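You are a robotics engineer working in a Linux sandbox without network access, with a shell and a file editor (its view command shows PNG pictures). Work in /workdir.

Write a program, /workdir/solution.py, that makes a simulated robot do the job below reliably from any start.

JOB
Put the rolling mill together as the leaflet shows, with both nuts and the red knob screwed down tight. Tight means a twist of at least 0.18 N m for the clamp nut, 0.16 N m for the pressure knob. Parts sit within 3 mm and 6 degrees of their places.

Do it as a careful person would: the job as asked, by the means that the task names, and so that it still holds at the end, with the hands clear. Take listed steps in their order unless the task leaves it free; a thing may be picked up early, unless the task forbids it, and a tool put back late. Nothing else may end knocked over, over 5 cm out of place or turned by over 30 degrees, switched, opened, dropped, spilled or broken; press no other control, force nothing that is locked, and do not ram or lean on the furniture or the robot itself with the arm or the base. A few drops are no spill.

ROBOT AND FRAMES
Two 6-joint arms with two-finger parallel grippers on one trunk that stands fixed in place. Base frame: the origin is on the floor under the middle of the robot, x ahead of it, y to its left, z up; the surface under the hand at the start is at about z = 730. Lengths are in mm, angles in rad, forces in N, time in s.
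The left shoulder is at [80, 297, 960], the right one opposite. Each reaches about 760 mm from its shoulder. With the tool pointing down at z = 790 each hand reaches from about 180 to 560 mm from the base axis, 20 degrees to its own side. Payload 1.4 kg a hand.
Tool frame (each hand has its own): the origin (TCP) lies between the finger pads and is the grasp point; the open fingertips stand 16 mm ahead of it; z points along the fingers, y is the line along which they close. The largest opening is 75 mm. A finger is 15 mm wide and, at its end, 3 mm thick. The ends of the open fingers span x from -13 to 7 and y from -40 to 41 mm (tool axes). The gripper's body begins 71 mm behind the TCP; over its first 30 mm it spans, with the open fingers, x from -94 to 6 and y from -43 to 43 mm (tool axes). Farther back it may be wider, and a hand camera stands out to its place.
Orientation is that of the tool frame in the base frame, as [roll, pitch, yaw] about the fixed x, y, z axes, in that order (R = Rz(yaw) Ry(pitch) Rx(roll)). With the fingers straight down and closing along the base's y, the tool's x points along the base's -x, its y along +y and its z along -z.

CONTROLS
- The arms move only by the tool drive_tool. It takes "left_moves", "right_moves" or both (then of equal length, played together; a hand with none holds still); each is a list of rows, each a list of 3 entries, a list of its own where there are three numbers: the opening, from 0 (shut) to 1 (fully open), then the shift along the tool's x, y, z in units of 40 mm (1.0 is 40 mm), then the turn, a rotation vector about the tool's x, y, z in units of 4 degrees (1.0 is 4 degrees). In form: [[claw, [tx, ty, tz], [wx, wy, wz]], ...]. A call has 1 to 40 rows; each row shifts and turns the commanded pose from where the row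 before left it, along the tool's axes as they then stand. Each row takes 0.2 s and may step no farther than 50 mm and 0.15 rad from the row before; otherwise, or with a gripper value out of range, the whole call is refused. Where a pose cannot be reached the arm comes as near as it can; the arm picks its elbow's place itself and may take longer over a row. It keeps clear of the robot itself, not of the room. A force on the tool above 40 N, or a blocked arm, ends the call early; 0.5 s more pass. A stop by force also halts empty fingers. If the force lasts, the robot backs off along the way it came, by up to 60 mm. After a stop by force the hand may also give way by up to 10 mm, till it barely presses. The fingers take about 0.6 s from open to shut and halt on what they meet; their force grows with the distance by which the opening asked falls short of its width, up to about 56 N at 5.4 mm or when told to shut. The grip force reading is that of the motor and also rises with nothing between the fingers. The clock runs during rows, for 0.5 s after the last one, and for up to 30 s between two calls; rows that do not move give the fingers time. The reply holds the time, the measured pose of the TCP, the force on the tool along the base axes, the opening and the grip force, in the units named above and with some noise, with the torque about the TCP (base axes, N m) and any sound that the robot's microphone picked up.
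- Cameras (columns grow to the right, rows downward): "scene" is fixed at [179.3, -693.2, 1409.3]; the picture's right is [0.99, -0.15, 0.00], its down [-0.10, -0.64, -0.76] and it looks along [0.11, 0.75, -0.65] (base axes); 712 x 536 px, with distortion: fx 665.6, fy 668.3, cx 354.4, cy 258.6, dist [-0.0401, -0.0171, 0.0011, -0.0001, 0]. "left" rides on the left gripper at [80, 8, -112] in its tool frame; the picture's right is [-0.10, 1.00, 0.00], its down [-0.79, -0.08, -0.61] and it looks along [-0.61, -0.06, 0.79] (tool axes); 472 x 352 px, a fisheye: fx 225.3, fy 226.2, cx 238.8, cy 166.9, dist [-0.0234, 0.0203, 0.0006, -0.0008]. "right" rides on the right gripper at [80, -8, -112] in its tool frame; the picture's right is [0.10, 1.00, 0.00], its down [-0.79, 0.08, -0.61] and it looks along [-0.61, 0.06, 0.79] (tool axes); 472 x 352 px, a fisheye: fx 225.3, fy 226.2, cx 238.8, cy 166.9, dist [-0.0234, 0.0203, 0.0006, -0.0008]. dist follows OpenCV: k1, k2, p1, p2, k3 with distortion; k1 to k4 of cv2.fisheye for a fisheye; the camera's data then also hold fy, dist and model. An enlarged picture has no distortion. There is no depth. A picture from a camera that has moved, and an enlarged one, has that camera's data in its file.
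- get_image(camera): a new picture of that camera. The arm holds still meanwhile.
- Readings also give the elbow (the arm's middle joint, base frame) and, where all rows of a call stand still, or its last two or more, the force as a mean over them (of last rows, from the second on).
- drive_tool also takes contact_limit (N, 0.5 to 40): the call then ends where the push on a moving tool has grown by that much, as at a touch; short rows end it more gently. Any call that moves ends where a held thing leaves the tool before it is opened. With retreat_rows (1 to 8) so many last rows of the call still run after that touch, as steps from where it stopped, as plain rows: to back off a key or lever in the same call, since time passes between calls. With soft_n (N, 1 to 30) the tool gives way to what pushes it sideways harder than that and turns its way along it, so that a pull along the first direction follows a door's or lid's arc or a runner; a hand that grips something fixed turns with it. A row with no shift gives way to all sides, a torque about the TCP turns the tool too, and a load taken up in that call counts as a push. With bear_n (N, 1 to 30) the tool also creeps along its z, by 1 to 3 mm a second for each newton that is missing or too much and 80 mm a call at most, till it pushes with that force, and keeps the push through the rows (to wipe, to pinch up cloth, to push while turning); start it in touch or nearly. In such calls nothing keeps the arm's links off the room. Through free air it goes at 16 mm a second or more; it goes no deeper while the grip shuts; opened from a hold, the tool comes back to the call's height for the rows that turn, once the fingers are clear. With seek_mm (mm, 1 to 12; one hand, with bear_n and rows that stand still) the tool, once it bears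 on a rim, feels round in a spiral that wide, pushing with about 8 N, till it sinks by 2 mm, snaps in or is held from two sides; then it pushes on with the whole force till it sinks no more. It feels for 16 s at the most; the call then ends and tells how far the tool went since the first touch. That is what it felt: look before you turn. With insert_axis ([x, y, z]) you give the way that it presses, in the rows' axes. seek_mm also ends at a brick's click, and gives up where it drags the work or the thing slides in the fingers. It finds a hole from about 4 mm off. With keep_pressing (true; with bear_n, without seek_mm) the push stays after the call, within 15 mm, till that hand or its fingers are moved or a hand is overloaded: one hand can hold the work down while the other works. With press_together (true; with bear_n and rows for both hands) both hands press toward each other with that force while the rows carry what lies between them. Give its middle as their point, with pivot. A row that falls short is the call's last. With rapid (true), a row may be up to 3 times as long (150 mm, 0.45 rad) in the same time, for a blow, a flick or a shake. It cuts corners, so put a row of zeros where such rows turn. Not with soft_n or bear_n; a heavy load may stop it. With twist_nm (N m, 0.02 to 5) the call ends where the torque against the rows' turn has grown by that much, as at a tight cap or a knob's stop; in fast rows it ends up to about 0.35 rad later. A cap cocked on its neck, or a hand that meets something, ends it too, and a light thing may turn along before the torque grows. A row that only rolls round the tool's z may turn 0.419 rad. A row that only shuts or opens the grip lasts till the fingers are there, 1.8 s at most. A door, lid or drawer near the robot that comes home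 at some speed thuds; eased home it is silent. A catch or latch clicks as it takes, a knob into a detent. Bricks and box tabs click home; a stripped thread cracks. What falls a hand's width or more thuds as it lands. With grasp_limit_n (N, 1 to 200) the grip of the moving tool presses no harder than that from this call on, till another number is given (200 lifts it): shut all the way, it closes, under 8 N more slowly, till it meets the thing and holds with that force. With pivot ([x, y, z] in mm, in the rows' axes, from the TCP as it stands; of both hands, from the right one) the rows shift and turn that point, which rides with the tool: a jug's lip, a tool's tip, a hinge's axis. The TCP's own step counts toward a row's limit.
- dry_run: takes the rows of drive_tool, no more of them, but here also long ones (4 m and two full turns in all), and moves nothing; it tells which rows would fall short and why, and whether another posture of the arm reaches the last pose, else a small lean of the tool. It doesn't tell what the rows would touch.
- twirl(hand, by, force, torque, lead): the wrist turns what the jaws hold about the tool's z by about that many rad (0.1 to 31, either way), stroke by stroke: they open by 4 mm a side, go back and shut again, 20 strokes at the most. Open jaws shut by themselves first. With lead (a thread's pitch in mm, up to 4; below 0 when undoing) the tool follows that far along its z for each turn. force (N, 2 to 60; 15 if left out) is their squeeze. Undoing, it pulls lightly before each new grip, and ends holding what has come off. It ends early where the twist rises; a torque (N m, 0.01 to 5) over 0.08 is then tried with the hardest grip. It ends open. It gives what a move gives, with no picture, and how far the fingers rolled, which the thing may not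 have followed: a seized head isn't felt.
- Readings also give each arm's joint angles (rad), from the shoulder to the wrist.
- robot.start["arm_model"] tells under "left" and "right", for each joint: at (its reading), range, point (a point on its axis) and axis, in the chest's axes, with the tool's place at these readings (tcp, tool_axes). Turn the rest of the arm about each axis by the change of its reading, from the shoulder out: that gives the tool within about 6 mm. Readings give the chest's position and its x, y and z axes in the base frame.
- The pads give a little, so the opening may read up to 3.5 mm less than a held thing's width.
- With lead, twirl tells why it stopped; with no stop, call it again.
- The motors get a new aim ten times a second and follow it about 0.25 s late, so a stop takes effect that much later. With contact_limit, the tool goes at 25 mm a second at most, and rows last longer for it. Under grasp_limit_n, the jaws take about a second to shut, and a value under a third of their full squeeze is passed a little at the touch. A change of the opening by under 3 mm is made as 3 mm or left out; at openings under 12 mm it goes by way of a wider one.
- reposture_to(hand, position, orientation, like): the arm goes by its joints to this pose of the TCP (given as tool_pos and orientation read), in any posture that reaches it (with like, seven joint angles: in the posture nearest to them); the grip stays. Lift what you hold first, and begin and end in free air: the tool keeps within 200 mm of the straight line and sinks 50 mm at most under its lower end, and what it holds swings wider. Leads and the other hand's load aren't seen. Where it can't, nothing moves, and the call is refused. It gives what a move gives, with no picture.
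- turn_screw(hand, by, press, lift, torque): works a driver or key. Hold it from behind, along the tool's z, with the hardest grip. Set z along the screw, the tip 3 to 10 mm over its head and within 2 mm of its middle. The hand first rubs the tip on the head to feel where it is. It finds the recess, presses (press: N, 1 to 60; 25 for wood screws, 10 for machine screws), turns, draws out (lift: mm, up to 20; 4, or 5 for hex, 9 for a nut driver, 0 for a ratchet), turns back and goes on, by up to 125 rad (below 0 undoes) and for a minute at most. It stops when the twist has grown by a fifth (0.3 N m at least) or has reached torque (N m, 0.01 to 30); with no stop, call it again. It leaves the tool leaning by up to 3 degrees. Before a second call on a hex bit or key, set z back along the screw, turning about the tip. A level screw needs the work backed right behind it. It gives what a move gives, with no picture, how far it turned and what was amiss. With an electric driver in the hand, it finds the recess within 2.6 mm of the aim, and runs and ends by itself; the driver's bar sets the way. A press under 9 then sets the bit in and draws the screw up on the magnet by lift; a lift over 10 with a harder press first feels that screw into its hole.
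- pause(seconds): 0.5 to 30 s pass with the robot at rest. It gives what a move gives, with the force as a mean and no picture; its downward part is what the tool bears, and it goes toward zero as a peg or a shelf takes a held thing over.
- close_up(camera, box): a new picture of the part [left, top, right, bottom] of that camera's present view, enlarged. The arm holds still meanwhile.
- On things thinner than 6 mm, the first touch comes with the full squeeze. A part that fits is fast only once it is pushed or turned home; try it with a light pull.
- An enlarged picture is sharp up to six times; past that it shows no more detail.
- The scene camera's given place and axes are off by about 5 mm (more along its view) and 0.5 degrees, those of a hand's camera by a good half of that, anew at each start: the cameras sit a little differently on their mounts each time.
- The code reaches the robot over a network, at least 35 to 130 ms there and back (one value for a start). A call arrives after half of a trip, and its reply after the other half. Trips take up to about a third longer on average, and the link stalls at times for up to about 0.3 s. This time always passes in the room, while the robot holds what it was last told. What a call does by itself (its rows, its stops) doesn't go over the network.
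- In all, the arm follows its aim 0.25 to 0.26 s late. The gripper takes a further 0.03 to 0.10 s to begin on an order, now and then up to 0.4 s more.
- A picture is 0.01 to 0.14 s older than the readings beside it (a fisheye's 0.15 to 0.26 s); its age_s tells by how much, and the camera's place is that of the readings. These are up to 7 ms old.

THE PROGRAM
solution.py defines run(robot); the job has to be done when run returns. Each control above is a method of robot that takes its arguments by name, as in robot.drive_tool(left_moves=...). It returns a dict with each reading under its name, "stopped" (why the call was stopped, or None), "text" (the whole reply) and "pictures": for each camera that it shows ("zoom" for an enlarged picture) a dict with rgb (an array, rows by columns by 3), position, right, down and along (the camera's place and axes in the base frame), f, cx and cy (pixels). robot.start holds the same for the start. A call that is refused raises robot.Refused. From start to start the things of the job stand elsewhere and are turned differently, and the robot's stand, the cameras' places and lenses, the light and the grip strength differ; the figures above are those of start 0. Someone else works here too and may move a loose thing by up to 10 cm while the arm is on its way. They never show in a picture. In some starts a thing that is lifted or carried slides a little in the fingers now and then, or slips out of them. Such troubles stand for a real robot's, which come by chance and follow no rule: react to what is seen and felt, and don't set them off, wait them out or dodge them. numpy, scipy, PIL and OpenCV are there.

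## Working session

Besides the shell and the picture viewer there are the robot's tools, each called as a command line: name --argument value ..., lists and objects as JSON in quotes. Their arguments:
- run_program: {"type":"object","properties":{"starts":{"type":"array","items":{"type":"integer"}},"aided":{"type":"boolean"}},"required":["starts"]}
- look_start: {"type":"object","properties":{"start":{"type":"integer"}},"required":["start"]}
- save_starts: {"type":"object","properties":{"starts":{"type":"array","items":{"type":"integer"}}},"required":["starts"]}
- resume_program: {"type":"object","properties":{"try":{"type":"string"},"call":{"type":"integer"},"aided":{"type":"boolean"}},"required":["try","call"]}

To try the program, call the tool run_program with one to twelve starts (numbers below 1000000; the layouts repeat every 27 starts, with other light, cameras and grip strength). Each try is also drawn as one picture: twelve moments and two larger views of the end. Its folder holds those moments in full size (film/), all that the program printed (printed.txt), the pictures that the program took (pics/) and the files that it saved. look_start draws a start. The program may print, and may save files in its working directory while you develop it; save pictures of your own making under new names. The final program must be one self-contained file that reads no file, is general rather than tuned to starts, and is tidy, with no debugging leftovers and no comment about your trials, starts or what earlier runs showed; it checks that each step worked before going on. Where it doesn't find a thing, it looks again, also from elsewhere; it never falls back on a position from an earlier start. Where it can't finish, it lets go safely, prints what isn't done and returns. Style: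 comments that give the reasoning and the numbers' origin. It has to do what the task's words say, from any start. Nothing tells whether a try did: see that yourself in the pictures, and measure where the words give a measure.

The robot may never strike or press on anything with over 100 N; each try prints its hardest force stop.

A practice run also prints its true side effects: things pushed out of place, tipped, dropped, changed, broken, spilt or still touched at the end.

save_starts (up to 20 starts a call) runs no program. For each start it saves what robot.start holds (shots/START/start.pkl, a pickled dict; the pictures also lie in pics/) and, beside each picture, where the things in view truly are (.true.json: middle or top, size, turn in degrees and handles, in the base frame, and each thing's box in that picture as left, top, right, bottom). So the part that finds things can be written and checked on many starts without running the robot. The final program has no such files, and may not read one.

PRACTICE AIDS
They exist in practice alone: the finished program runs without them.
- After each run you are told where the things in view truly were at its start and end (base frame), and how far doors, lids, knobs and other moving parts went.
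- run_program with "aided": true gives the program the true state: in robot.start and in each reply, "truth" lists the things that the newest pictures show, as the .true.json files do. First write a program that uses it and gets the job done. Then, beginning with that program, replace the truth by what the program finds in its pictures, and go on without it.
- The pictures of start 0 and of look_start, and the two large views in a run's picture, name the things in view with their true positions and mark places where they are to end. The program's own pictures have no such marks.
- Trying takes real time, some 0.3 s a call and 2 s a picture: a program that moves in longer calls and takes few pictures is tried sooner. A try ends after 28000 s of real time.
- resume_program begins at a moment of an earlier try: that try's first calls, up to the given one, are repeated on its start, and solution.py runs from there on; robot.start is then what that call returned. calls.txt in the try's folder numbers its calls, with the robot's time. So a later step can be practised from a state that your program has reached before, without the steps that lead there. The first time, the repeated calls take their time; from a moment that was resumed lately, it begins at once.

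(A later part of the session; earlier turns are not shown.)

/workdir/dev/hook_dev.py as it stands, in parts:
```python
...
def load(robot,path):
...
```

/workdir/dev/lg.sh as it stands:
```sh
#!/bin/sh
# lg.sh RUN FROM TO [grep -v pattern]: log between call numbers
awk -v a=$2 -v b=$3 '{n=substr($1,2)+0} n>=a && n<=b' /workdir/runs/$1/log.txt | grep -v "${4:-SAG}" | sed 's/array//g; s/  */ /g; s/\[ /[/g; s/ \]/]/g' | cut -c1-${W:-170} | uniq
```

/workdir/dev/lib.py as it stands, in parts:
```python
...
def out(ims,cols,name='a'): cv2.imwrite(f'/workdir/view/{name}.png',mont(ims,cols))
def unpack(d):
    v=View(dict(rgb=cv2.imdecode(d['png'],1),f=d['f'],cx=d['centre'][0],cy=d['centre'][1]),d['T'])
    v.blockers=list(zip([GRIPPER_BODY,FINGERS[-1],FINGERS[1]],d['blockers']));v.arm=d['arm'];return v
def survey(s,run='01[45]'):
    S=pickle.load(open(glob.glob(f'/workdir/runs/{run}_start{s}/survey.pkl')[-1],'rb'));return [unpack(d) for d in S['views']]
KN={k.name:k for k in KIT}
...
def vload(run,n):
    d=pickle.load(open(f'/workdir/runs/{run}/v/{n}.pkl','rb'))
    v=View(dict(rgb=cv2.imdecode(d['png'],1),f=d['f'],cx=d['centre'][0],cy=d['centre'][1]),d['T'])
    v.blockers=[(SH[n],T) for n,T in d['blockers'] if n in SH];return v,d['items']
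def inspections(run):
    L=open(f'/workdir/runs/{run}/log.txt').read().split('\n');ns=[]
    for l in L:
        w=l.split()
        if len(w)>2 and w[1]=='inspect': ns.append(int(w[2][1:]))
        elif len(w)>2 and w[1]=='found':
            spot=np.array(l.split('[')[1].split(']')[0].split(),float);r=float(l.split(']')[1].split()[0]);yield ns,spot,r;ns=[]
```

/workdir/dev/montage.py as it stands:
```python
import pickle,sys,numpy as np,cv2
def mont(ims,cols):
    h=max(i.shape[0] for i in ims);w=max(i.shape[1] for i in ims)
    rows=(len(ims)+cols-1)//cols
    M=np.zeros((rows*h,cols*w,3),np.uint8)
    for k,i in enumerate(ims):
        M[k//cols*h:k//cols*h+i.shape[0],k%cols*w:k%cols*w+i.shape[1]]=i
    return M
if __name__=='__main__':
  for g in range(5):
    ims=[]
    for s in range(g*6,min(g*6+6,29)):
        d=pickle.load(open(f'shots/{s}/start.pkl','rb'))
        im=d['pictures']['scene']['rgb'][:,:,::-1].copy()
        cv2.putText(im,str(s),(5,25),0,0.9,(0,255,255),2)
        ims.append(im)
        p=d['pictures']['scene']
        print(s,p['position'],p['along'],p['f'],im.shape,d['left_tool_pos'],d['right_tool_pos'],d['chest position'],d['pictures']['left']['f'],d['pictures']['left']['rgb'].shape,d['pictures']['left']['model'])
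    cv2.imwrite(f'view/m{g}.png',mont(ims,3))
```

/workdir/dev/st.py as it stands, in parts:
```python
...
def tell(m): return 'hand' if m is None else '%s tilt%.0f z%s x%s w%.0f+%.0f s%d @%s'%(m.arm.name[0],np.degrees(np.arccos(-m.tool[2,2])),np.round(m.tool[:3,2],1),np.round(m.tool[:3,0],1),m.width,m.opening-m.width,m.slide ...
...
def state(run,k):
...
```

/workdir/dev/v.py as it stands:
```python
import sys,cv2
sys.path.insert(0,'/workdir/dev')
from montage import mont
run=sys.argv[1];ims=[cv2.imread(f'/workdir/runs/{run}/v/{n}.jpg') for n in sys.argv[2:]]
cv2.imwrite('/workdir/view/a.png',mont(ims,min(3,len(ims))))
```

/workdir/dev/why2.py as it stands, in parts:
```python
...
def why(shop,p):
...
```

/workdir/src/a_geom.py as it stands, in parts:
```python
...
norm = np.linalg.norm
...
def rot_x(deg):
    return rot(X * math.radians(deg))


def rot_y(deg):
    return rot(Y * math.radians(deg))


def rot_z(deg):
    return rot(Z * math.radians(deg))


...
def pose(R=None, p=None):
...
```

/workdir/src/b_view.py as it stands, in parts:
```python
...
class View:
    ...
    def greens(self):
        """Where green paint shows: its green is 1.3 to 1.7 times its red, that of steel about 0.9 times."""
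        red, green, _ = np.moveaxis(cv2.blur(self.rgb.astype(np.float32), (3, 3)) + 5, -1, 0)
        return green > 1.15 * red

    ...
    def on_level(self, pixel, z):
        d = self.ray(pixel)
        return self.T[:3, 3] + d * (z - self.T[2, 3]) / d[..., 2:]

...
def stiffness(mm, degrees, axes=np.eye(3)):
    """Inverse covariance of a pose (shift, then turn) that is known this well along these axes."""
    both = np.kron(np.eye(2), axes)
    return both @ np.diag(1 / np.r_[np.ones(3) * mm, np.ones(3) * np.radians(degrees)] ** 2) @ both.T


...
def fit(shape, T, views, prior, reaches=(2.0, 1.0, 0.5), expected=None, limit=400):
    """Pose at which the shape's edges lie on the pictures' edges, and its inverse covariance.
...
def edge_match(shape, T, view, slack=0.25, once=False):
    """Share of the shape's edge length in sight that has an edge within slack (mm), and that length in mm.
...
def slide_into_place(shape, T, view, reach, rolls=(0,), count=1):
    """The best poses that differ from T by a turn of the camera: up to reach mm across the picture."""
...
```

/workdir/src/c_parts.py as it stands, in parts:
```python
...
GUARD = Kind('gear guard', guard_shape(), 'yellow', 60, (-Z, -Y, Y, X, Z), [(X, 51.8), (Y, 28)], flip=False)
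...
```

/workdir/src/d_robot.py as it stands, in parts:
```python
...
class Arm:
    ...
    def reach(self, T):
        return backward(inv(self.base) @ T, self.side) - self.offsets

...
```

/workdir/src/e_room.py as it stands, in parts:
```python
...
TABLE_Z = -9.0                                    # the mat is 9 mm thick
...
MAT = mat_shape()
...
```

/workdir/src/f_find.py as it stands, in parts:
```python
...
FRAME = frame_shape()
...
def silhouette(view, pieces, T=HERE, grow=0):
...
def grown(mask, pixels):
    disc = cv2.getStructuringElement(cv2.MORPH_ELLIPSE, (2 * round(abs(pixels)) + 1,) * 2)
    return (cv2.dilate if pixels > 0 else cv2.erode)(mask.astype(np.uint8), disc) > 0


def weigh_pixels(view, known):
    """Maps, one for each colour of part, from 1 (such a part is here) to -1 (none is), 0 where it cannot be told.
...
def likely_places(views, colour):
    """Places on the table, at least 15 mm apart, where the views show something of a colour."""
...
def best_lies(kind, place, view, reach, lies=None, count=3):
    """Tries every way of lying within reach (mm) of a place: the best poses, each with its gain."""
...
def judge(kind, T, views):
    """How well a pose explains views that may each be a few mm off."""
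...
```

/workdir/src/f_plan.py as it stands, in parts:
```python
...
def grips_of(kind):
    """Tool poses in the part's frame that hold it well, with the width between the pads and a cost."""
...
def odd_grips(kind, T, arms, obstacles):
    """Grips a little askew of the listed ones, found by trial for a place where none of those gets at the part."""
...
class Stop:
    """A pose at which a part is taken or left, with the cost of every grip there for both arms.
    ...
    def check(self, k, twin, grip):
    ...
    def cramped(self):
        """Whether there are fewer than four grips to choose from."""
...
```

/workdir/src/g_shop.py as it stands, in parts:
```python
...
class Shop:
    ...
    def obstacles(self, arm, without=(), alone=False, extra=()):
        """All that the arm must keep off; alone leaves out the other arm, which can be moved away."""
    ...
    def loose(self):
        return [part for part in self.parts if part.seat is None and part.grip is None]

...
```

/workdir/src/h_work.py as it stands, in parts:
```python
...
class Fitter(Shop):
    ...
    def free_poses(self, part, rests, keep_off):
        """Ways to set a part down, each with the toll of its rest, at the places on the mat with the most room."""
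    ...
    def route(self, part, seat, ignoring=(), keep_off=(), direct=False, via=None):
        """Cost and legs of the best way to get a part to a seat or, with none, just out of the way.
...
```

View /workdir/view/a.png

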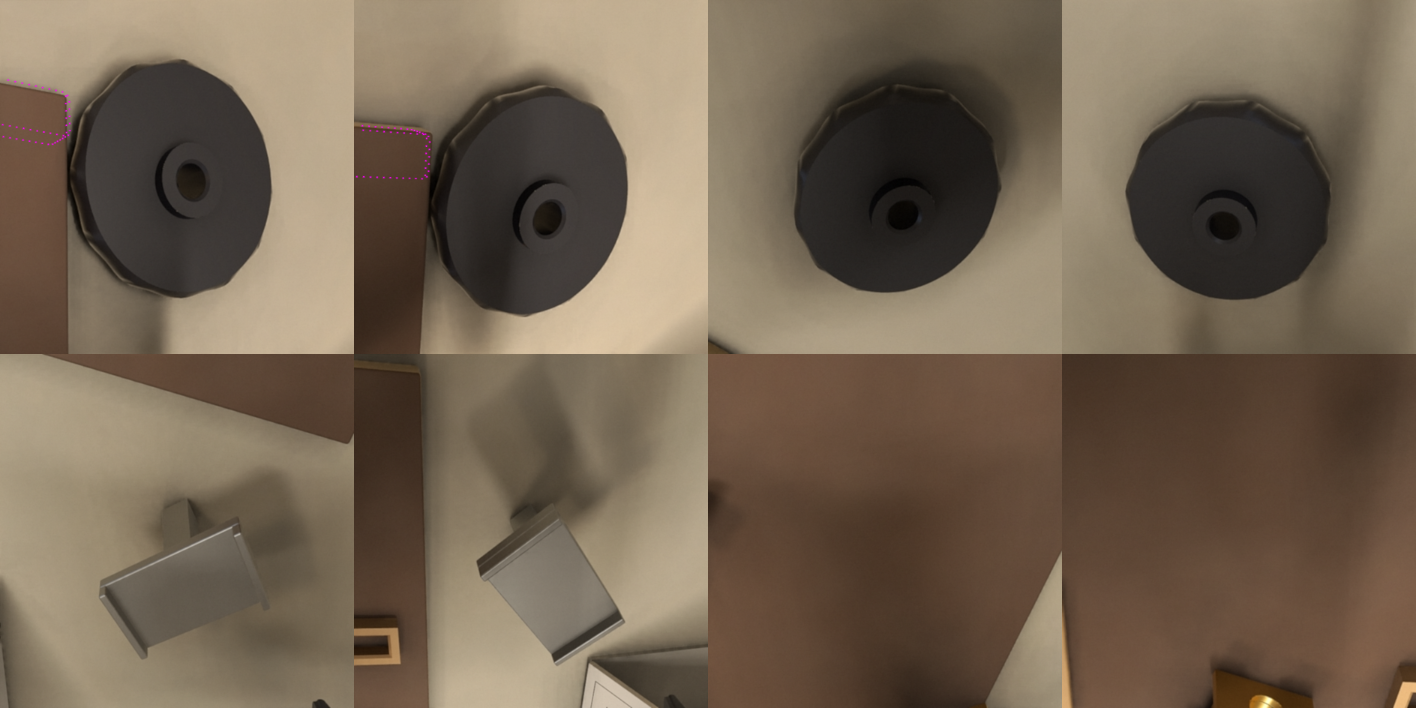

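```bash
cd /workdir && cat > dev/t.py <<'E'
from lib import *
ims=[]
for run,ns,spot,r,names in (('030_start42',(258,259),[196,305,1],53.5,['hand wheel']),('030_start42',(260,261),[196,305,1],145.5,['hand wheel']),('030_start49',(260,261),[114,422,1],53.5,['hand wheel']),('030_start49',(295,296),[203,271,24],63.8,['feed rest'])):
    views=[vload(run,n)[0] for n in ns];spot=np.array(spot,float);kind=KN[names[0]]
    for v in views: weigh_pixels(v,[])
    P=likely_places(views,kind.colour);print(run,len(P),np.array(P[:4]).tolist())
    for v in views:
        b=best_lies(kind,spot,v,20);print('  ',[(round(g),T[:3,3].round(),) for g,T in b][:1],[ (round(j.match,2),round(j.gain)) for j in [judge(kind,b[0][1],views)]])
    ims+=[cv2.resize(cv2.cvtColor(np.clip(128+100*v.evidence[kind.colour],0,255).astype(np.uint8),cv2.COLOR_GRAY2BGR),(300,300)) for v in views]
out(ims,4)
E
cd dev && OMP_NUM_THREADS=1 python t.py | sed 's/np.float64//g'
```

```text
030_start42 5 [[136.0, 252.0, 10.0], [136.0, 268.0, 10.0], [136.0, 300.0, 10.0], [136.0, 284.0, 10.0]]
   [(-123, array([196., 305.,   1.]))] [((0.77), -37)]
   [(-85, array([198., 304.,   1.]))] [((0.67), -108)]
030_start42 19 [[4.0, 280.0, 10.0], [16.0, 264.0, 10.0], [20.0, 280.0, 10.0], [28.0, 252.0, 10.0]]
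   [(-61, array([193., 302.,   1.]))] [((0.71), -14)]
   [(-74, array([198., 306.,   1.]))] [((0.71), -19)]
030_start49 1 [[112.0, 424.0, 10.0]]
   [(-108, array([101., 429.,  26.]))] [((0.13), -277)]
   [(-94, array([115., 446.,  26.]))] [((0.16), -286)]
030_start49 10 [[132.0, 308.0, 10.0], [324.0, 188.0, 10.0], [308.0, 196.0, 10.0], [292.0, 196.0, 10.0]]
   [(-85, array([203., 271.,  23.]))] [((0.74), 112)]
   [(171, array([205., 271.,  23.]))] [((0.77), 124)]
```

View /workdir/view/a.png

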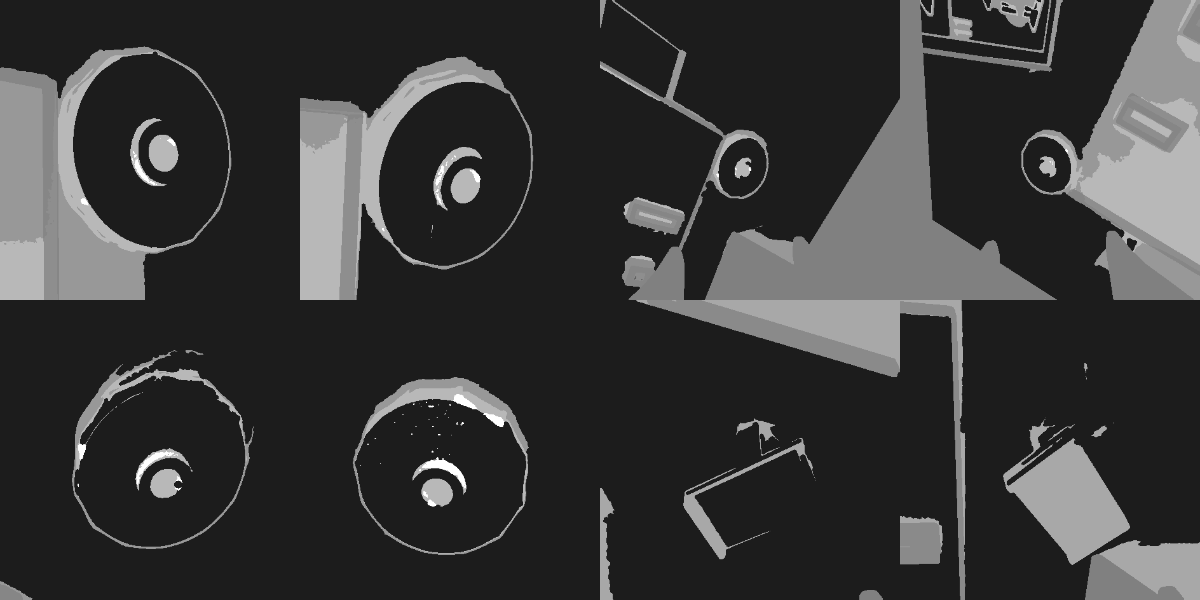

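```bash
cd /workdir && cat > dev/t.py <<'E'
from lib import *
from st import state
def tones(v):
    r,g,b=np.moveaxis(np.log(cv2.GaussianBlur(v.rgb.astype(np.float32),(0,0),1.2)+8),-1,0);return np.array([r-g,g-b,g])
for run in sorted(glob.glob('/workdir/runs/02[59]_*')+glob.glob('/workdir/runs/030_*')):
    run=run.split('/')[-1]
    try: S=pickle.load(open(f'/workdir/runs/{run}/survey.pkl','rb'))
    except: continue
    views=[unpack(d) for d in S['views']]
    shop,_=state(run,0);W=[p for p in shop.parts if p.kind.name=='hand wheel']
    tab=[];dm=[];wh=[];cl=[]
    for v in views:
        t=tones(v);weigh_pixels(v,[]);us=v.evidence['usable']>0
        x=v.on_level(np.stack(np.meshgrid(*map(np.arange,v.size)),-1),TABLE_Z)[...,0]
        m=silhouette(v,MAT.pieces[:1]);a=us&~grown(m,8)&(x<200);b=us&grown(m,-8)&~silhouette(v,FRAME.pieces)
        if a.sum()>8000:
            T=np.median(t[:,a],1);tab.append(T)
            if b.sum()>8000: dm.append(np.median(t[:,b],1)-T)
            for p in W:
                s=silhouette(v,p.kind.shape.pieces,p.T,-6)&us
                if s.sum()>1000: wh.append(np.median(t[:,s],1)-T)
            c=us&(t[1]-T[1]<-.3)&(t[0]-T[0]<-.1)&~m
            if c.sum()>5000: cl.append(np.median(t[:,c],1)-T)
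    f=lambda a:'%s±%s'%(np.median(a,0),np.std(a,0)) if len(a) else '-'
    print(run[-7:],'table',f(tab),'mat',f(dm),'wheel',np.median(wh,0) if wh else '-','cloth',np.median(cl,0) if cl else '-')
E
cd dev && OMP_NUM_THREADS=1 python t.py | sed 's/  */ /g; s/\[ /[/g; s/ \]/]/g; s/0\././g'
```

```text
start12 table [.13 .15 5.05]±[.04 .02 .3] mat [.16 .06 -.6]±[.08 .02 .23] wheel [-.02 -.13 -1.16] cloth [-.37 -.46 -.52]
start14 table [.07 .17 5.13]±[.02 .01 .08] mat [.16 .05 -.71]±[.01 .01 .06] wheel [-.04 -.12 -.76] cloth [-.41 -.47 -.55]
_start5 table [.09 .17 5.08]±[.01 .01 .11] mat [.15 .05 -.7]±[.01 .01 .07] wheel [-.05 -.13 -.74] cloth [-.41 -.49 -.56]
_start7 table [.11 .18 5.07]±[.01 .01 .13] mat [.16 .05 -.64]±[. .01 .05] wheel [-.03 -.14 -1.06] cloth [-.4 -.47 -.53]
_start1 table [.07 .21 5.02]±[.01 .02 .17] mat [.16 .06 -.61]±[.01 .01 .18] wheel [-.02 -.12 -1.12] cloth [-.42 -.48 -.54]
start12 table [.1 .14 5.16]±[.02 .01 .08] mat [.16 .06 -.6]±[. .01 .11] wheel [-.02 -.12 -1.06] cloth [-.37 -.46 -.53]
start18 table [.14 .21 5.12]±[.01 .02 .07] mat [.16 .06 -.66]±[.01 .01 .07] wheel [.17 .07 -.56] cloth [-.41 -.49 -.55]
_start7 table [.11 .18 5.12]±[.01 .02 .2] mat [.16 .05 -.61]±[.01 .01 .07] wheel [-.05 -.13 -.62] cloth [-.4 -.47 -.53]
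start41 table [.1 .19 5.11]±[.01 .04 .08] mat [.16 .06 -.7]±[.01 .01 .06] wheel [-.03 -.11 -.95] cloth [-.4 -.46 -.57]
start42 table [.09 .17 5.08]±[.01 .01 .09] mat [.17 .06 -.58]±[. .01 .06] wheel [-. -.01 .05] cloth [-.38 -.47 -.49]
start49 table [.06 .17 5.04]±[.02 .01 .19] mat [.16 .05 -.57]±[.01 .01 .15] wheel [-.04 -.14 -.79] cloth [-.42 -.49 -.53]
start55 table [.05 .19 4.96]±[.04 .03 .18] mat [.16 .05 -.64]±[.01 .01 .17] wheel [-.02 -.12 -1.11] cloth [-.42 -.49 -.52]
```

```bash
cd /workdir && cat > dev/t.py <<'E'
from lib import *
def tones(v):
    r,g,b=np.moveaxis(np.log(cv2.GaussianBlur(v.rgb.astype(np.float32),(0,0),1.2)+8),-1,0);return np.array([r-g,g-b,g])
for run,n,pts in (('030_start42',258,dict(table=(420,100),t2=(300,440),mat=(30,300),wheel=(300,200),w2=(160,300))),('030_start42',261,dict(table=(60,250),mat=(400,250))),('030_start49',260,dict(table=(60,400),t2=(400,50),wheel=(300,250))),('030_start49',261,dict(table=(60,400),t2=(200,50),wheel=(300,280))),('030_start49',295,dict(table=(60,400),t2=(200,100),rest=(250,300)))):
    v=vload(run,n)[0];t=tones(v);print(run,n,{k:t[:,p[1],p[0]].round(2) for k,p in pts.items()})
E
cd dev && OMP_NUM_THREADS=1 python t.py | sed 's/array//g; s/, dtype=float32//g;s/  */ /g; s/\[ /[/g; s/ \]/]/g; s/0\././g'
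```

```text
030_start42 258 {'table': ([.1 , .17, 5.17]), 't2': ([.1 , .16, 5.19]), 'mat': ([.26, .24, 4.5]), 'wheel': ([.08, .03, 4.11]), 'w2': ([.07, .04, 4.23])}
030_start42 261 {'table': ([.1 , .18, 5.12]), 'mat': ([.29, .26, 4.3])}
030_start49 260 {'table': ([.09, .18, 5.]), 't2': ([.12, .2 , 4.55]), 'wheel': ([.09, .1 , 3.36])}
030_start49 261 {'table': ([.09, .19, 4.92]), 't2': ([.08, .17, 5.02]), 'wheel': ([.06, .06, 3.88])}
030_start49 295 {'table': ([.08, .19, 4.97]), 't2': ([.09, .19, 5.04]), 'rest': ([.09, .13, 4.56])}
```

```bash
cd /workdir && cat dev/why2.py; grep "found.*knob" runs/030_start41/log.txt | sed 's/array//g; s/  */ /g' | cut -c1-170 | head -4; grep -B2 "found.*knob" runs/030_start41/log.txt | tail -3 | cut -c1-50; grep -n "no way\|SETBACK" runs/030_start42/log.txt | tail -9 | head -3;  grep -B2 "found.*nut" runs/030_start42/log.txt | tail -3 | sed 's/array//g; s/  */ /g'| cut -c1-150
```

```text
import sys;sys.path.insert(0,'/workdir/dev')
from st import *
NM={id(v):k for k,v in SH.items()};NM.update({id(TABLE):'table',id(MAT):'mat',id(WALL):'wall',id(BENCH):'bench'})
def why(shop,p):
    G=grips_of(p.kind);obs=[shop.obstacles(a,[p],alone=True) for a in shop.arms]
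    st=Stop(p.kind,p.T,shop.arms,obs,G,[]);idx=np.argwhere(np.isfinite(st.cost));idx=idx[np.random.default_rng(0).permutation(len(idx))[:200]];C=collections.Counter()
    for k,t,g in idx:
        arm=shop.arms[k];tool=p.T@p.kind.twins[t]@G[0][g];bad=set()
        for by in (0,45):
            T=shifted(tool,by*Z);c,r=gripper_balls(G[1][g]+9)
            for sh,B in obs[k].things:
                o=Obstacles([(sh,inv(B))])
                if o.clearance(apply(T,c),r)<2: bad.add(('hand',NM[id(sh)]))
                if o.clearance(*arm.link_balls(arm.reach(T)))<2: bad.add(('link',NM[id(sh)]))
        C[arm.name[0],tuple(sorted(bad))]+=1
    print(p.kind.name,p.T[:3,3].round(),C.most_common(6))
if __name__=='__main__':
  for run,first in zip(sys.argv[1::2],map(int,sys.argv[2::2])):
    shop,seats=state(run,first)
    for seat in seats[:first]:
        if not seat.part: p=next(p for p in shop.loose() if p.kind is seat.kind);p.T=shifted(seat.T,-6*Z*bool(seat.twist));p.seat=seat;seat.part=p
    for p in shop.loose():
        if p.kind is seats[first].kind: why(shop,p)
c977 found [ 140. -228. 10.] 60 [('pressure knob', ([ 163., -231., 8.]), ([-0.9, -0.4, -0. ])), ('clamp nut', ([ 166., -183., 2.]), ([-0.7, 0.1, 0.7]))] 3746
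c1135 found [ 162. -231. 8.] 48.77 [('pressure knob', ([ 162., -226., 8.]), ([-0.9, -0.4, -0. ]))] 4378
c1139 found [ 162. -226. 8.] 48.77 [('pressure knob', ([ 163., -229., 8.]), ([-0.9, -0.4, -0. ]))] 4389
c1143 found [ 163. -229. 8.] 48.77 [('pressure knob', ([ 162., -230., 8.]), ([-0.9, -0.4, -0. ]))] 4396
c1159 inspect #441
c1159 inspect #442
c1159 found [ 162. -228.    8.] 48.77 [('pressure 
1317:c2039 SETBACK no way to take the clamp nut was found
1321:c2043 SETBACK no way to take the clamp nut was found
1325:c2047 SETBACK no way to take the clamp nut was found
c2059 inspect #731
c2059 inspect #732
c2059 found [208. 131. -1.] 31.79 [('clamp nut', ([209., 133., -1.]), ([ 0., -0., -1.]))] 6557
```

```bash
cd /workdir && cat > dev/t.py <<'E'
from lib import *
out([cv2.resize(cv2.imread(f'/workdir/runs/{r}/v/{n}.jpg'),(354,354)) for r,n in (('030_start41',441),('030_start41',442),('030_start42',731),('030_start42',732))],4)
E
cd dev && python t.py; cd ..; dev/lg.sh 030_start42 2005 2040 "SAG\|inspect\|fit" | cut -c1-200 | tail -22; OMP_NUM_THREADS=1 python dev/why2.py 030_start41 15 030_start42 14 | cut -c1-500
```

```text
c2030 survey 16 missing [] 38 6470
c2035 found [207. 131. -1.] 31.79 [('clamp nut', ([209., 131., -1.]), ([-0., -0., -1.]))] 6487
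c2035 SETBACK no way to take the clamp nut was found
c2039 found [209. 131. -1.] 31.79 [('clamp nut', ([208., 130., -1.]), ([0., -0., -1.]))] 6499
c2039 SETBACK no way to take the clamp nut was found
pressure knob [ 163. -231.    8.] [(('r', ()), 10), (('r', (('hand', 'table'),)), 4)]
clamp nut [196. -16.  -1.] [(('l', (('hand', 'FRAME'), ('hand', 'short bearing block'), ('hand', 'tall bearing block'))), 8), (('l', (('hand', 'FRAME'), ('hand', 'short bearing block'), ('hand', 'table'), ('hand', 'tall bearing block'))), 7), (('l', (('hand', 'table'),)), 2), (('l', ()), 2), (('l', (('hand', 'FRAME'), ('hand', 'gear guard'), ('hand', 'short bearing block'), ('hand', 'table'), ('hand', 'tall bearing block'))), 1)]
```

View /workdir/view/a.png

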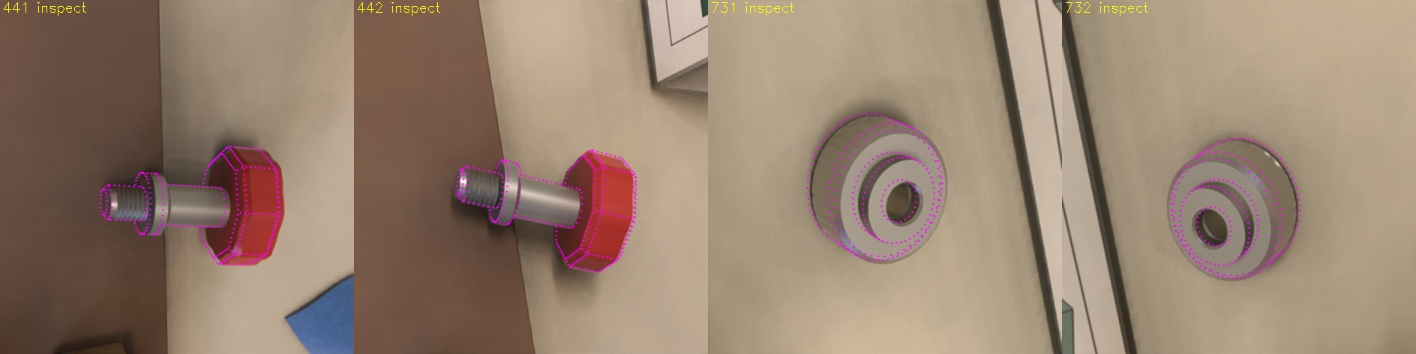

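```bash
cd /workdir && cat > dev/t.py <<'E'
from why2 import *
import time
for run,k,name,T in (('030_start41',15,'pressure knob',None),('030_start42',14,'clamp nut',pose(rot_x(180),[209,131,-1.4]))):
    shop,seats=state(run,k);p=next(p for p in shop.loose() if p.kind.name==name)
    if T is not None: p.T=T
    print([(q.kind.name,q.T[:3,3].round()) for q in shop.loose()], shop.scenery[-1][1][:3,3].round())
    why(shop,p)
    G=grips_of(p.kind);obs=[shop.obstacles(a,[p],alone=True) for a in shop.arms]
    for GG in (G,odd_grips(p.kind,p.T,shop.arms,obs)):
        if not GG: print('none');continue
        st=Stop(p.kind,p.T,shop.arms,obs,GG,[]);idx=np.argwhere(np.isfinite(st.cost))
        for key in idx: st.check(*key)
        ok=[(st.cost[key],GG[2][key[2]],m) for key,m in st.moves.items() if m];print(len(idx),len(ok))
        for c,g,m in sorted(ok,key=lambda o:o[0]+o[1])[:5]: print('  %.1f %.1f'%(c,g),tell(m),m.arm.reach(m.tool).round(2))
    t=time.time();c,legs=shop.route(p,seats[k]);print(c,time.time()-t,[tell(m) for l in legs for m in l])
E
cd dev && OMP_NUM_THREADS=1 python t.py | sed 's/array//g;s/  */ /g; s/\[ /[/g; s/ \]/]/g' | cut -c1-600
```

```text
[('pressure knob', ([163., -231., 8.]))] [225. 30. -9.]
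pressure knob [163. -231. 8.] [(('r', ()), 10), (('r', (('hand', 'table'),)), 4)]
14 10
 1.5 1.9 r tilt45 z[0.7 -0.1 -0.7] x[-0.7 0.2 -0.7] w36+22 s0 @[177. -235. 14.] [0.1 1.16 1.1 0.13 -0.13 -0.24]
 1.7 1.9 r tilt46 z[0.7 -0.2 -0.7] x[-0.7 0.1 -0.7] w36+22 s0 @[177. -234. 14.] [0.17 1.24 0.94 0.28 -0.36 -0.12]
 2.2 1.8 r tilt45 z[0.7 -0.1 -0.7] x[-0.7 0.2 -0.7] w36+22 s0 @[175. -235. 12.] [0.1 1.16 1.12 0.11 -0.13 -0.24]
 2.2 1.9 r tilt45 z[0.7 -0.1 -0.7] x[-0.7 0.2 -0.7] w36+22 s0 @[179. -235. 12.] [0.1 1.18 1.08 0.13 -0.13 -0.24]
 2.4 1.8 r tilt46 z[0.7 -0.2 -0.7] x[-0.7 0.1 -0.7] w36+22 s0 @[175. -234. 12.] [0.17 1.23 0.96 0.26 -0.36 -0.12]
161 113
 1.5 3.9 r tilt45 z[0.7 -0.1 -0.7] x[-0.7 0.2 -0.7] w36+22 s0 @[177. -235. 14.] [0.1 1.16 1.1 0.13 -0.13 -0.24]
 1.5 3.9 r tilt45 z[0.7 -0.1 -0.7] x[-0.7 0.2 -0.7] w36+22 s0 @[177. -235. 14.] [0.1 1.16 1.1 0.13 -0.13 -0.24]
 1.5 3.9 r tilt45 z[0.7 -0.1 -0.7] x[-0.7 0.2 -0.7] w36+22 s0 @[177. -235. 14.] [0.1 1.16 1.1 0.13 -0.13 -0.24]
 1.5 3.9 r tilt45 z[0.7 -0.1 -0.7] x[-0.7 0.2 -0.7] w36+22 s0 @[177. -235. 14.] [0.1 1.16 1.1 0.13 -0.13 -0.24]
 1.5 3.9 r tilt45 z[0.7 -0.1 -0.7] x[-0.7 0.2 -0.7] w36+22 s0 @[177. -235. 14.] [0.1 1.16 1.1 0.13 -0.13 -0.24]
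inf 0.4114689826965332 []
[('clamp nut', ([209., 131., -1.])), ('pressure knob', ([181., -286., 4.]))] [251. 9. -9.]
clamp nut [209. 131. -1.] [(('l', ()), 10)]
10 10
 2.3 4.1 l tilt45 z[0.7 -0. -0.7] x[-0.7 -0. -0.7] w24+22 s0 @[205. 131. 8.] [0.03 1.24 0.97 0.12 -0.02 0.05]
 2.3 4.1 l tilt45 z[0.7 0.2 -0.7] x[-0.7 -0.2 -0.7] w24+22 s0 @[205. 130. 8.] [-0.01 1.26 0.93 0.17 0.2 0.27]
 2.3 4.1 l tilt45 z[0.7 -0.2 -0.7] x[-0.7 0.2 -0.7] w24+22 s0 @[205. 132. 8.] [0.07 1.27 0.91 0.19 -0.23 -0.17]
 2.4 4.1 l tilt45 z[0.6 0.4 -0.7] x[-0.6 -0.4 -0.7] w24+22 s0 @[205. 129. 8.] [-0.05 1.33 0.76 0.33 0.4 0.5]
 2.5 4.1 l tilt45 z[0.6 -0.4 -0.7] x[-0.6 0.4 -0.7] w24+22 s0 @[205. 133. 8.] [0.11 1.36 0.7 0.38 -0.43 -0.41]
176 147
 2.0 6.3 l tilt45 z[0.7 -0. -0.7] x[-0.7 -0. -0.7] w24+22 s0 @[205. 131. 9.] [0.03 1.23 0.98 0.11 -0.02 0.05]
 2.0 6.3 l tilt45 z[0.7 -0.2 -0.7] x[-0.7 0.2 -0.7] w24+22 s0 @[205. 132. 9.] [0.08 1.26 0.91 0.18 -0.24 -0.17]
 2.1 6.3 l tilt45 z[0.6 0.4 -0.7] x[-0.6 -0.4 -0.7] w24+22 s0 @[206. 129. 9.] [-0.05 1.32 0.78 0.31 0.4 0.5]
 1.8 6.6 l tilt45 z[0.7 0. -0.7] x[-0.7 -0. -0.7] w24+22 s0 @[205. 131. 10.] [0.03 1.24 0.96 0.13 0.01 0.09]
 1.8 6.5 l tilt43 z[0.7 -0. -0.7] x[-0.7 0. -0.7] w24+22 s0 @[205. 132. 10.] [0.03 1.27 0.88 0.22 -0.03 0.04]
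inf 0.40118837356567383 []
```

```bash
cd /workdir && cat > dev/t.py <<'E'
from why2 import *
import time
for run,k,name,T in (('030_start41',15,'pressure knob',None),('030_start42',14,'clamp nut',pose(rot_x(180),[209,131,-1.4]))):
    shop,seats=state(run,k);p=next(p for p in shop.loose() if p.kind.name==name)
    if T is not None: p.T=T
    G=grips_of(p.kind);obs=[shop.obstacles(a,[p],alone=True) for a in shop.arms]
    st=Stop(p.kind,seats[k].T,shop.arms,obs,G,[],seat=seats[k],goal=True);idx=np.argwhere(np.isfinite(st.cost));print('seat',len(idx),st.cramped())
    P=shop.free_poses(p,[(r,5) for r in p.kind.rests[:p.kind.steady]],[]);print(len(P))
    def fin(T): return set(np.flatnonzero(np.isfinite(Stop(p.kind,T,shop.arms,obs,G,[]).cost).any((0,1))))
    S=[set() for r in p.kind.rests[:p.kind.steady]]
    for T,_ in P:
        i=int(np.argmin([norm(T[2,:3]-r[2,:3]) for r in p.kind.rests]));S[i]|=fin(T)
    S=[fin(p.T)]+S+[set(idx[:,2])]
    print(np.array([[len(a&b) for a in S] for b in S]))
E
cd dev && OMP_NUM_THREADS=1 python t.py | sed 's/array//g;s/  */ /g; s/\[ /[/g; s/ \]/]/g' | cut -c1-600
```

```text
seat 1956 False
91
[[9 1 0 0]
 [1 138 0 93]
 [0 0 9 0]
 [0 93 0 187]]
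seat 3175 False
98
[[2 0 2 0 0]
 [0 40 0 0 40]
 [2 0 14 0 0]
 [0 0 0 152 94]
 [0 40 0 94 332]]
```

```bash
cd /workdir && cat > dev/rev.py <<'E'
from lib import *
for run in sys.argv[1:]:
    L=open(f'/workdir/runs/{run}/log.txt').read().split('\n');r=[];on=False
    for l in L:
        w=l.split()
        if ' STEP ' in l: on=w[2] in('9','-1','16')
        if on and len(w)>2 and w[1]=='fit':
            n=int(w[2][1:]);v,items=vload(run,n);name,T=items[0];kind=KN[name]
            if kind is not GUARD: continue
            v.slopes=[s*~grown(v.greens(),-2)[...,None] for s in v.slopes]
            g=[]
            for U in (T,T@pose(rot_y(180))):
                m,l=edge_match(kind.shape,U,v,0.4,once=True);g.append((m-0.5)*l)
            r.append((round(g[1]-g[0]),n))
    print(run,len(r),sorted(r)[::-1][:4],np.median([x[0] for x in r]),sorted(r)[:2])
E
cd dev && OMP_NUM_THREADS=1 timeout 560 python rev.py 030_start49 030_start41 030_start42 030_start55 029_start18 029_start12 029_start7
```

```text
030_start49 16 [(102, 235), (101, 240), (97, 238), (97, 236)] 82.5 [(-23, 244), (8, 246)]
030_start41 27 [(-65, 269), (-69, 271), (-77, 274), (-94, 444)] -135.0 [(-191, 258), (-187, 257)]
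030_start42 31 [(-25, 254), (-27, 222), (-50, 219), (-53, 220)] -105.0 [(-186, 224), (-182, 225)]
030_start55 16 [(1, 208), (-1, 209), (-27, 219), (-31, 215)] -34.5 [(-91, 410), (-63, 206)]
029_start18 18 [(2, 284), (1, 288), (0, 303), (0, 301)] -0.5 [(-110, 496), (-3, 305)]
029_start12 58 [(19, 261), (4, 245), (1, 223), (1, 218)] -23.5 [(-197, 281), (-185, 280)]
029_start7 19 [(34, 429), (4, 261), (3, 256), (1, 250)] 0.0 [(-1, 237), (-1, 242)]
```

```bash
cd /workdir && grep -B2 -A3 "found.*gear guard" runs/029_start7/log.txt | sed 's/array//g; s/  */ /g' | cut -c1-170; python - <<'E'
import json,glob
for s in range(27):
    T={}
    for f in glob.glob(f'/workdir/shots/{s}/pics/*.true.json'):
        d=json.load(open(f))
        for t in d if isinstance(d,list) else d.get('things',d): T[(t['name'],tuple(t['centre']))]=t
    print(s,[(t['name'].split()[0][:5]+t['name'].split()[-1][:5],t['tilt']) for t in T.values() if t['tilt']>3 and not(t['name'][-4:] in('heel','knob'))],end='; ')
E
python dev/v.py 029_start7 $(grep -B2 "found.*gear guard" runs/029_start7/log.txt | grep -o "#[0-9]*" | tr -d '#') 429
```

```text
c568 inspect #235
c568 inspect #236
c568 found [ 203. -350. 42.] 76.63 [('gear guard', ([ 201., -352., 42.]), ([-0., 0., -1.]))] 2467
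c568 route gear guard r tilt61 x[-0.5 0.1 -0.9] w52+22 s0 @[ 180. -347. 54.] > r tilt30 x[-0.4 0.8 0.5] w52+22 s0 @[-114. -90. 35.]
c570 fit #237 0.93 334.07 [ 1.1 2.3 -0.7 0.7 -0.1 0.8]
c572 fit #238 0.91 335.48 [ 0.8 -1.7 0.6 -0. 0. -0.1]
0 [('tallblock', 90)]; 1 []; 2 []; 3 [('tallblock', 25), ('plainrolle', 11), ('clampnut', 53)]; 4 [('shortblock', 17)]; 5 [('shortblock', 15)]; 6 [('shortblock', 17)]; 7 [('shortblock', 25)]; 8 [('clampnut', 90)]; 9 [('tallblock', 90), ('gearguard', 90)]; 10 [('pressyoke', 26), ('gearguard', 90)]; 11 [('shortblock', 16), ('steelgear', 180)]; 12 []; 13 []; 14 [('gearguard', 85), ('clampnut', 54)]; 15 []; 16 [('shortblock', 90), ('shortblock', 20), ('tallblock', 90)]; 17 [('pressyoke', 6), ('gearguard', 90)]; 18 [('dimplrolle', 15), ('steelgear', 90), ('gearguard', 90)]; 19 [('tallblock', 90)]; 20 [('pressyoke', 6), ('steelgear', 177)]; 21 [('steelgear', 80)]; 22 [('shortblock', 27), ('gearguard', 90)]; 23 [('pressyoke', 6), ('clampnut', 90)]; 24 []; 25 [('shortblock', 16)]; 26 [('tallblock', 22), ('clampnut', 90)]; 
```

View /workdir/view/a.png

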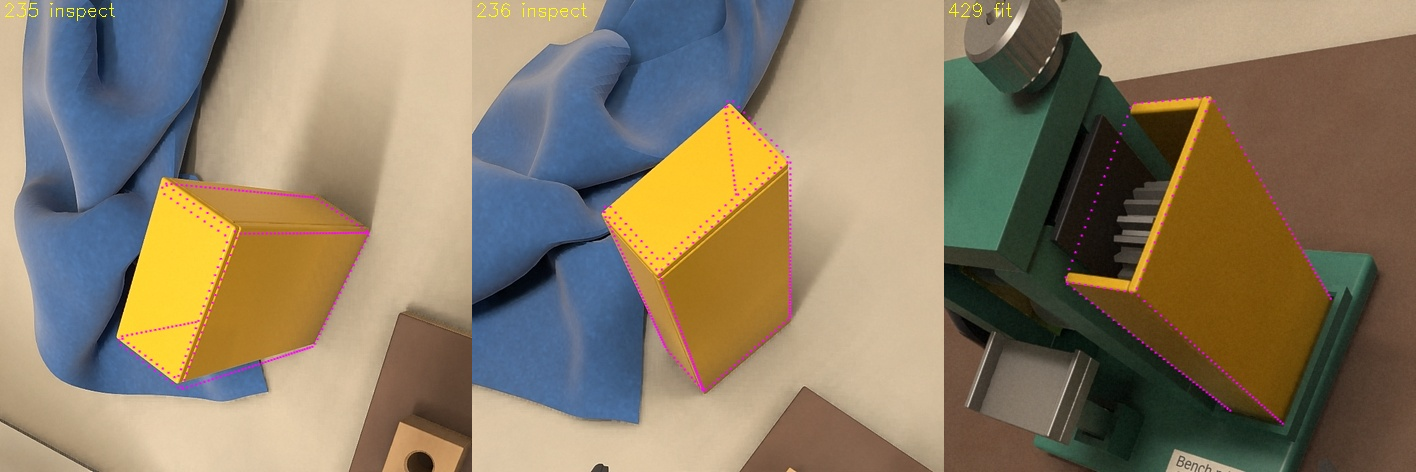

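```bash
cd /workdir && cat > dev/rev.py <<'E'
from lib import *
for run in sys.argv[1:]:
    for ns,spot,r in inspections(run):
        V=[vload(run,n) for n in ns];views=[v for v,_ in V]
        for name,T in V[0][1]:
            if name not in ('gear guard','short bearing block','tall bearing block'): continue
            kind=KN[name];S=[]
            for R in (np.eye(3),rot_x(180),rot_y(180),rot_z(180))[:4 if kind is GUARD else 2]:
                s=0
                for v in views:
                    U=T@pose(R);U=(slide_into_place(kind.shape,U,v,4) or [U])[0];U=fit(kind.shape,U,[v],stiffness(2,1),(1.5,1),limit=120)[0]
                    m,l=edge_match(kind.shape,U,v,0.4,once=True);s+=(m-0.5)*l
                S.append(round(s))
            if kind is GUARD or S[1]>S[0]-60: print(run,name[:5],round(r),T[2,:3].round(),S)
E
cd dev && OMP_NUM_THREADS=1 timeout 560 python rev.py 025_start12 025_start5 030_start49 030_start41 030_start42 030_start55 029_start18 029_start12 029_start7
```

```text
025_start12 gear  169 [-0.  0.  1.] [65, 51, 83, 70]
025_start5 gear  77 [ 0. -0.  1.] [290, 16, 90, 132]
030_start49 gear  60 [-0. -1. -0.] [346, 25, 314, -33]
030_start41 gear  77 [0. 1. 0.] [459, 291, 205, 202]
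030_start42 gear  77 [0. 0. 1.] [303, -36, 59, 97]
030_start55 gear  77 [-0.  0.  1.] [283, 49, 73, 174]
029_start18 gear  77 [-0. -1. -0.] [409, -56, 329, 12]
029_start12 gear  77 [ 0. -0.  1.] [352, 4, 148, 193]
029_start12 gear  77 [-0.  1. -0.] [600, 327, 338, 309]
029_start7 gear  77 [-0.  0. -1.] [162, 161, 367, -19]
```

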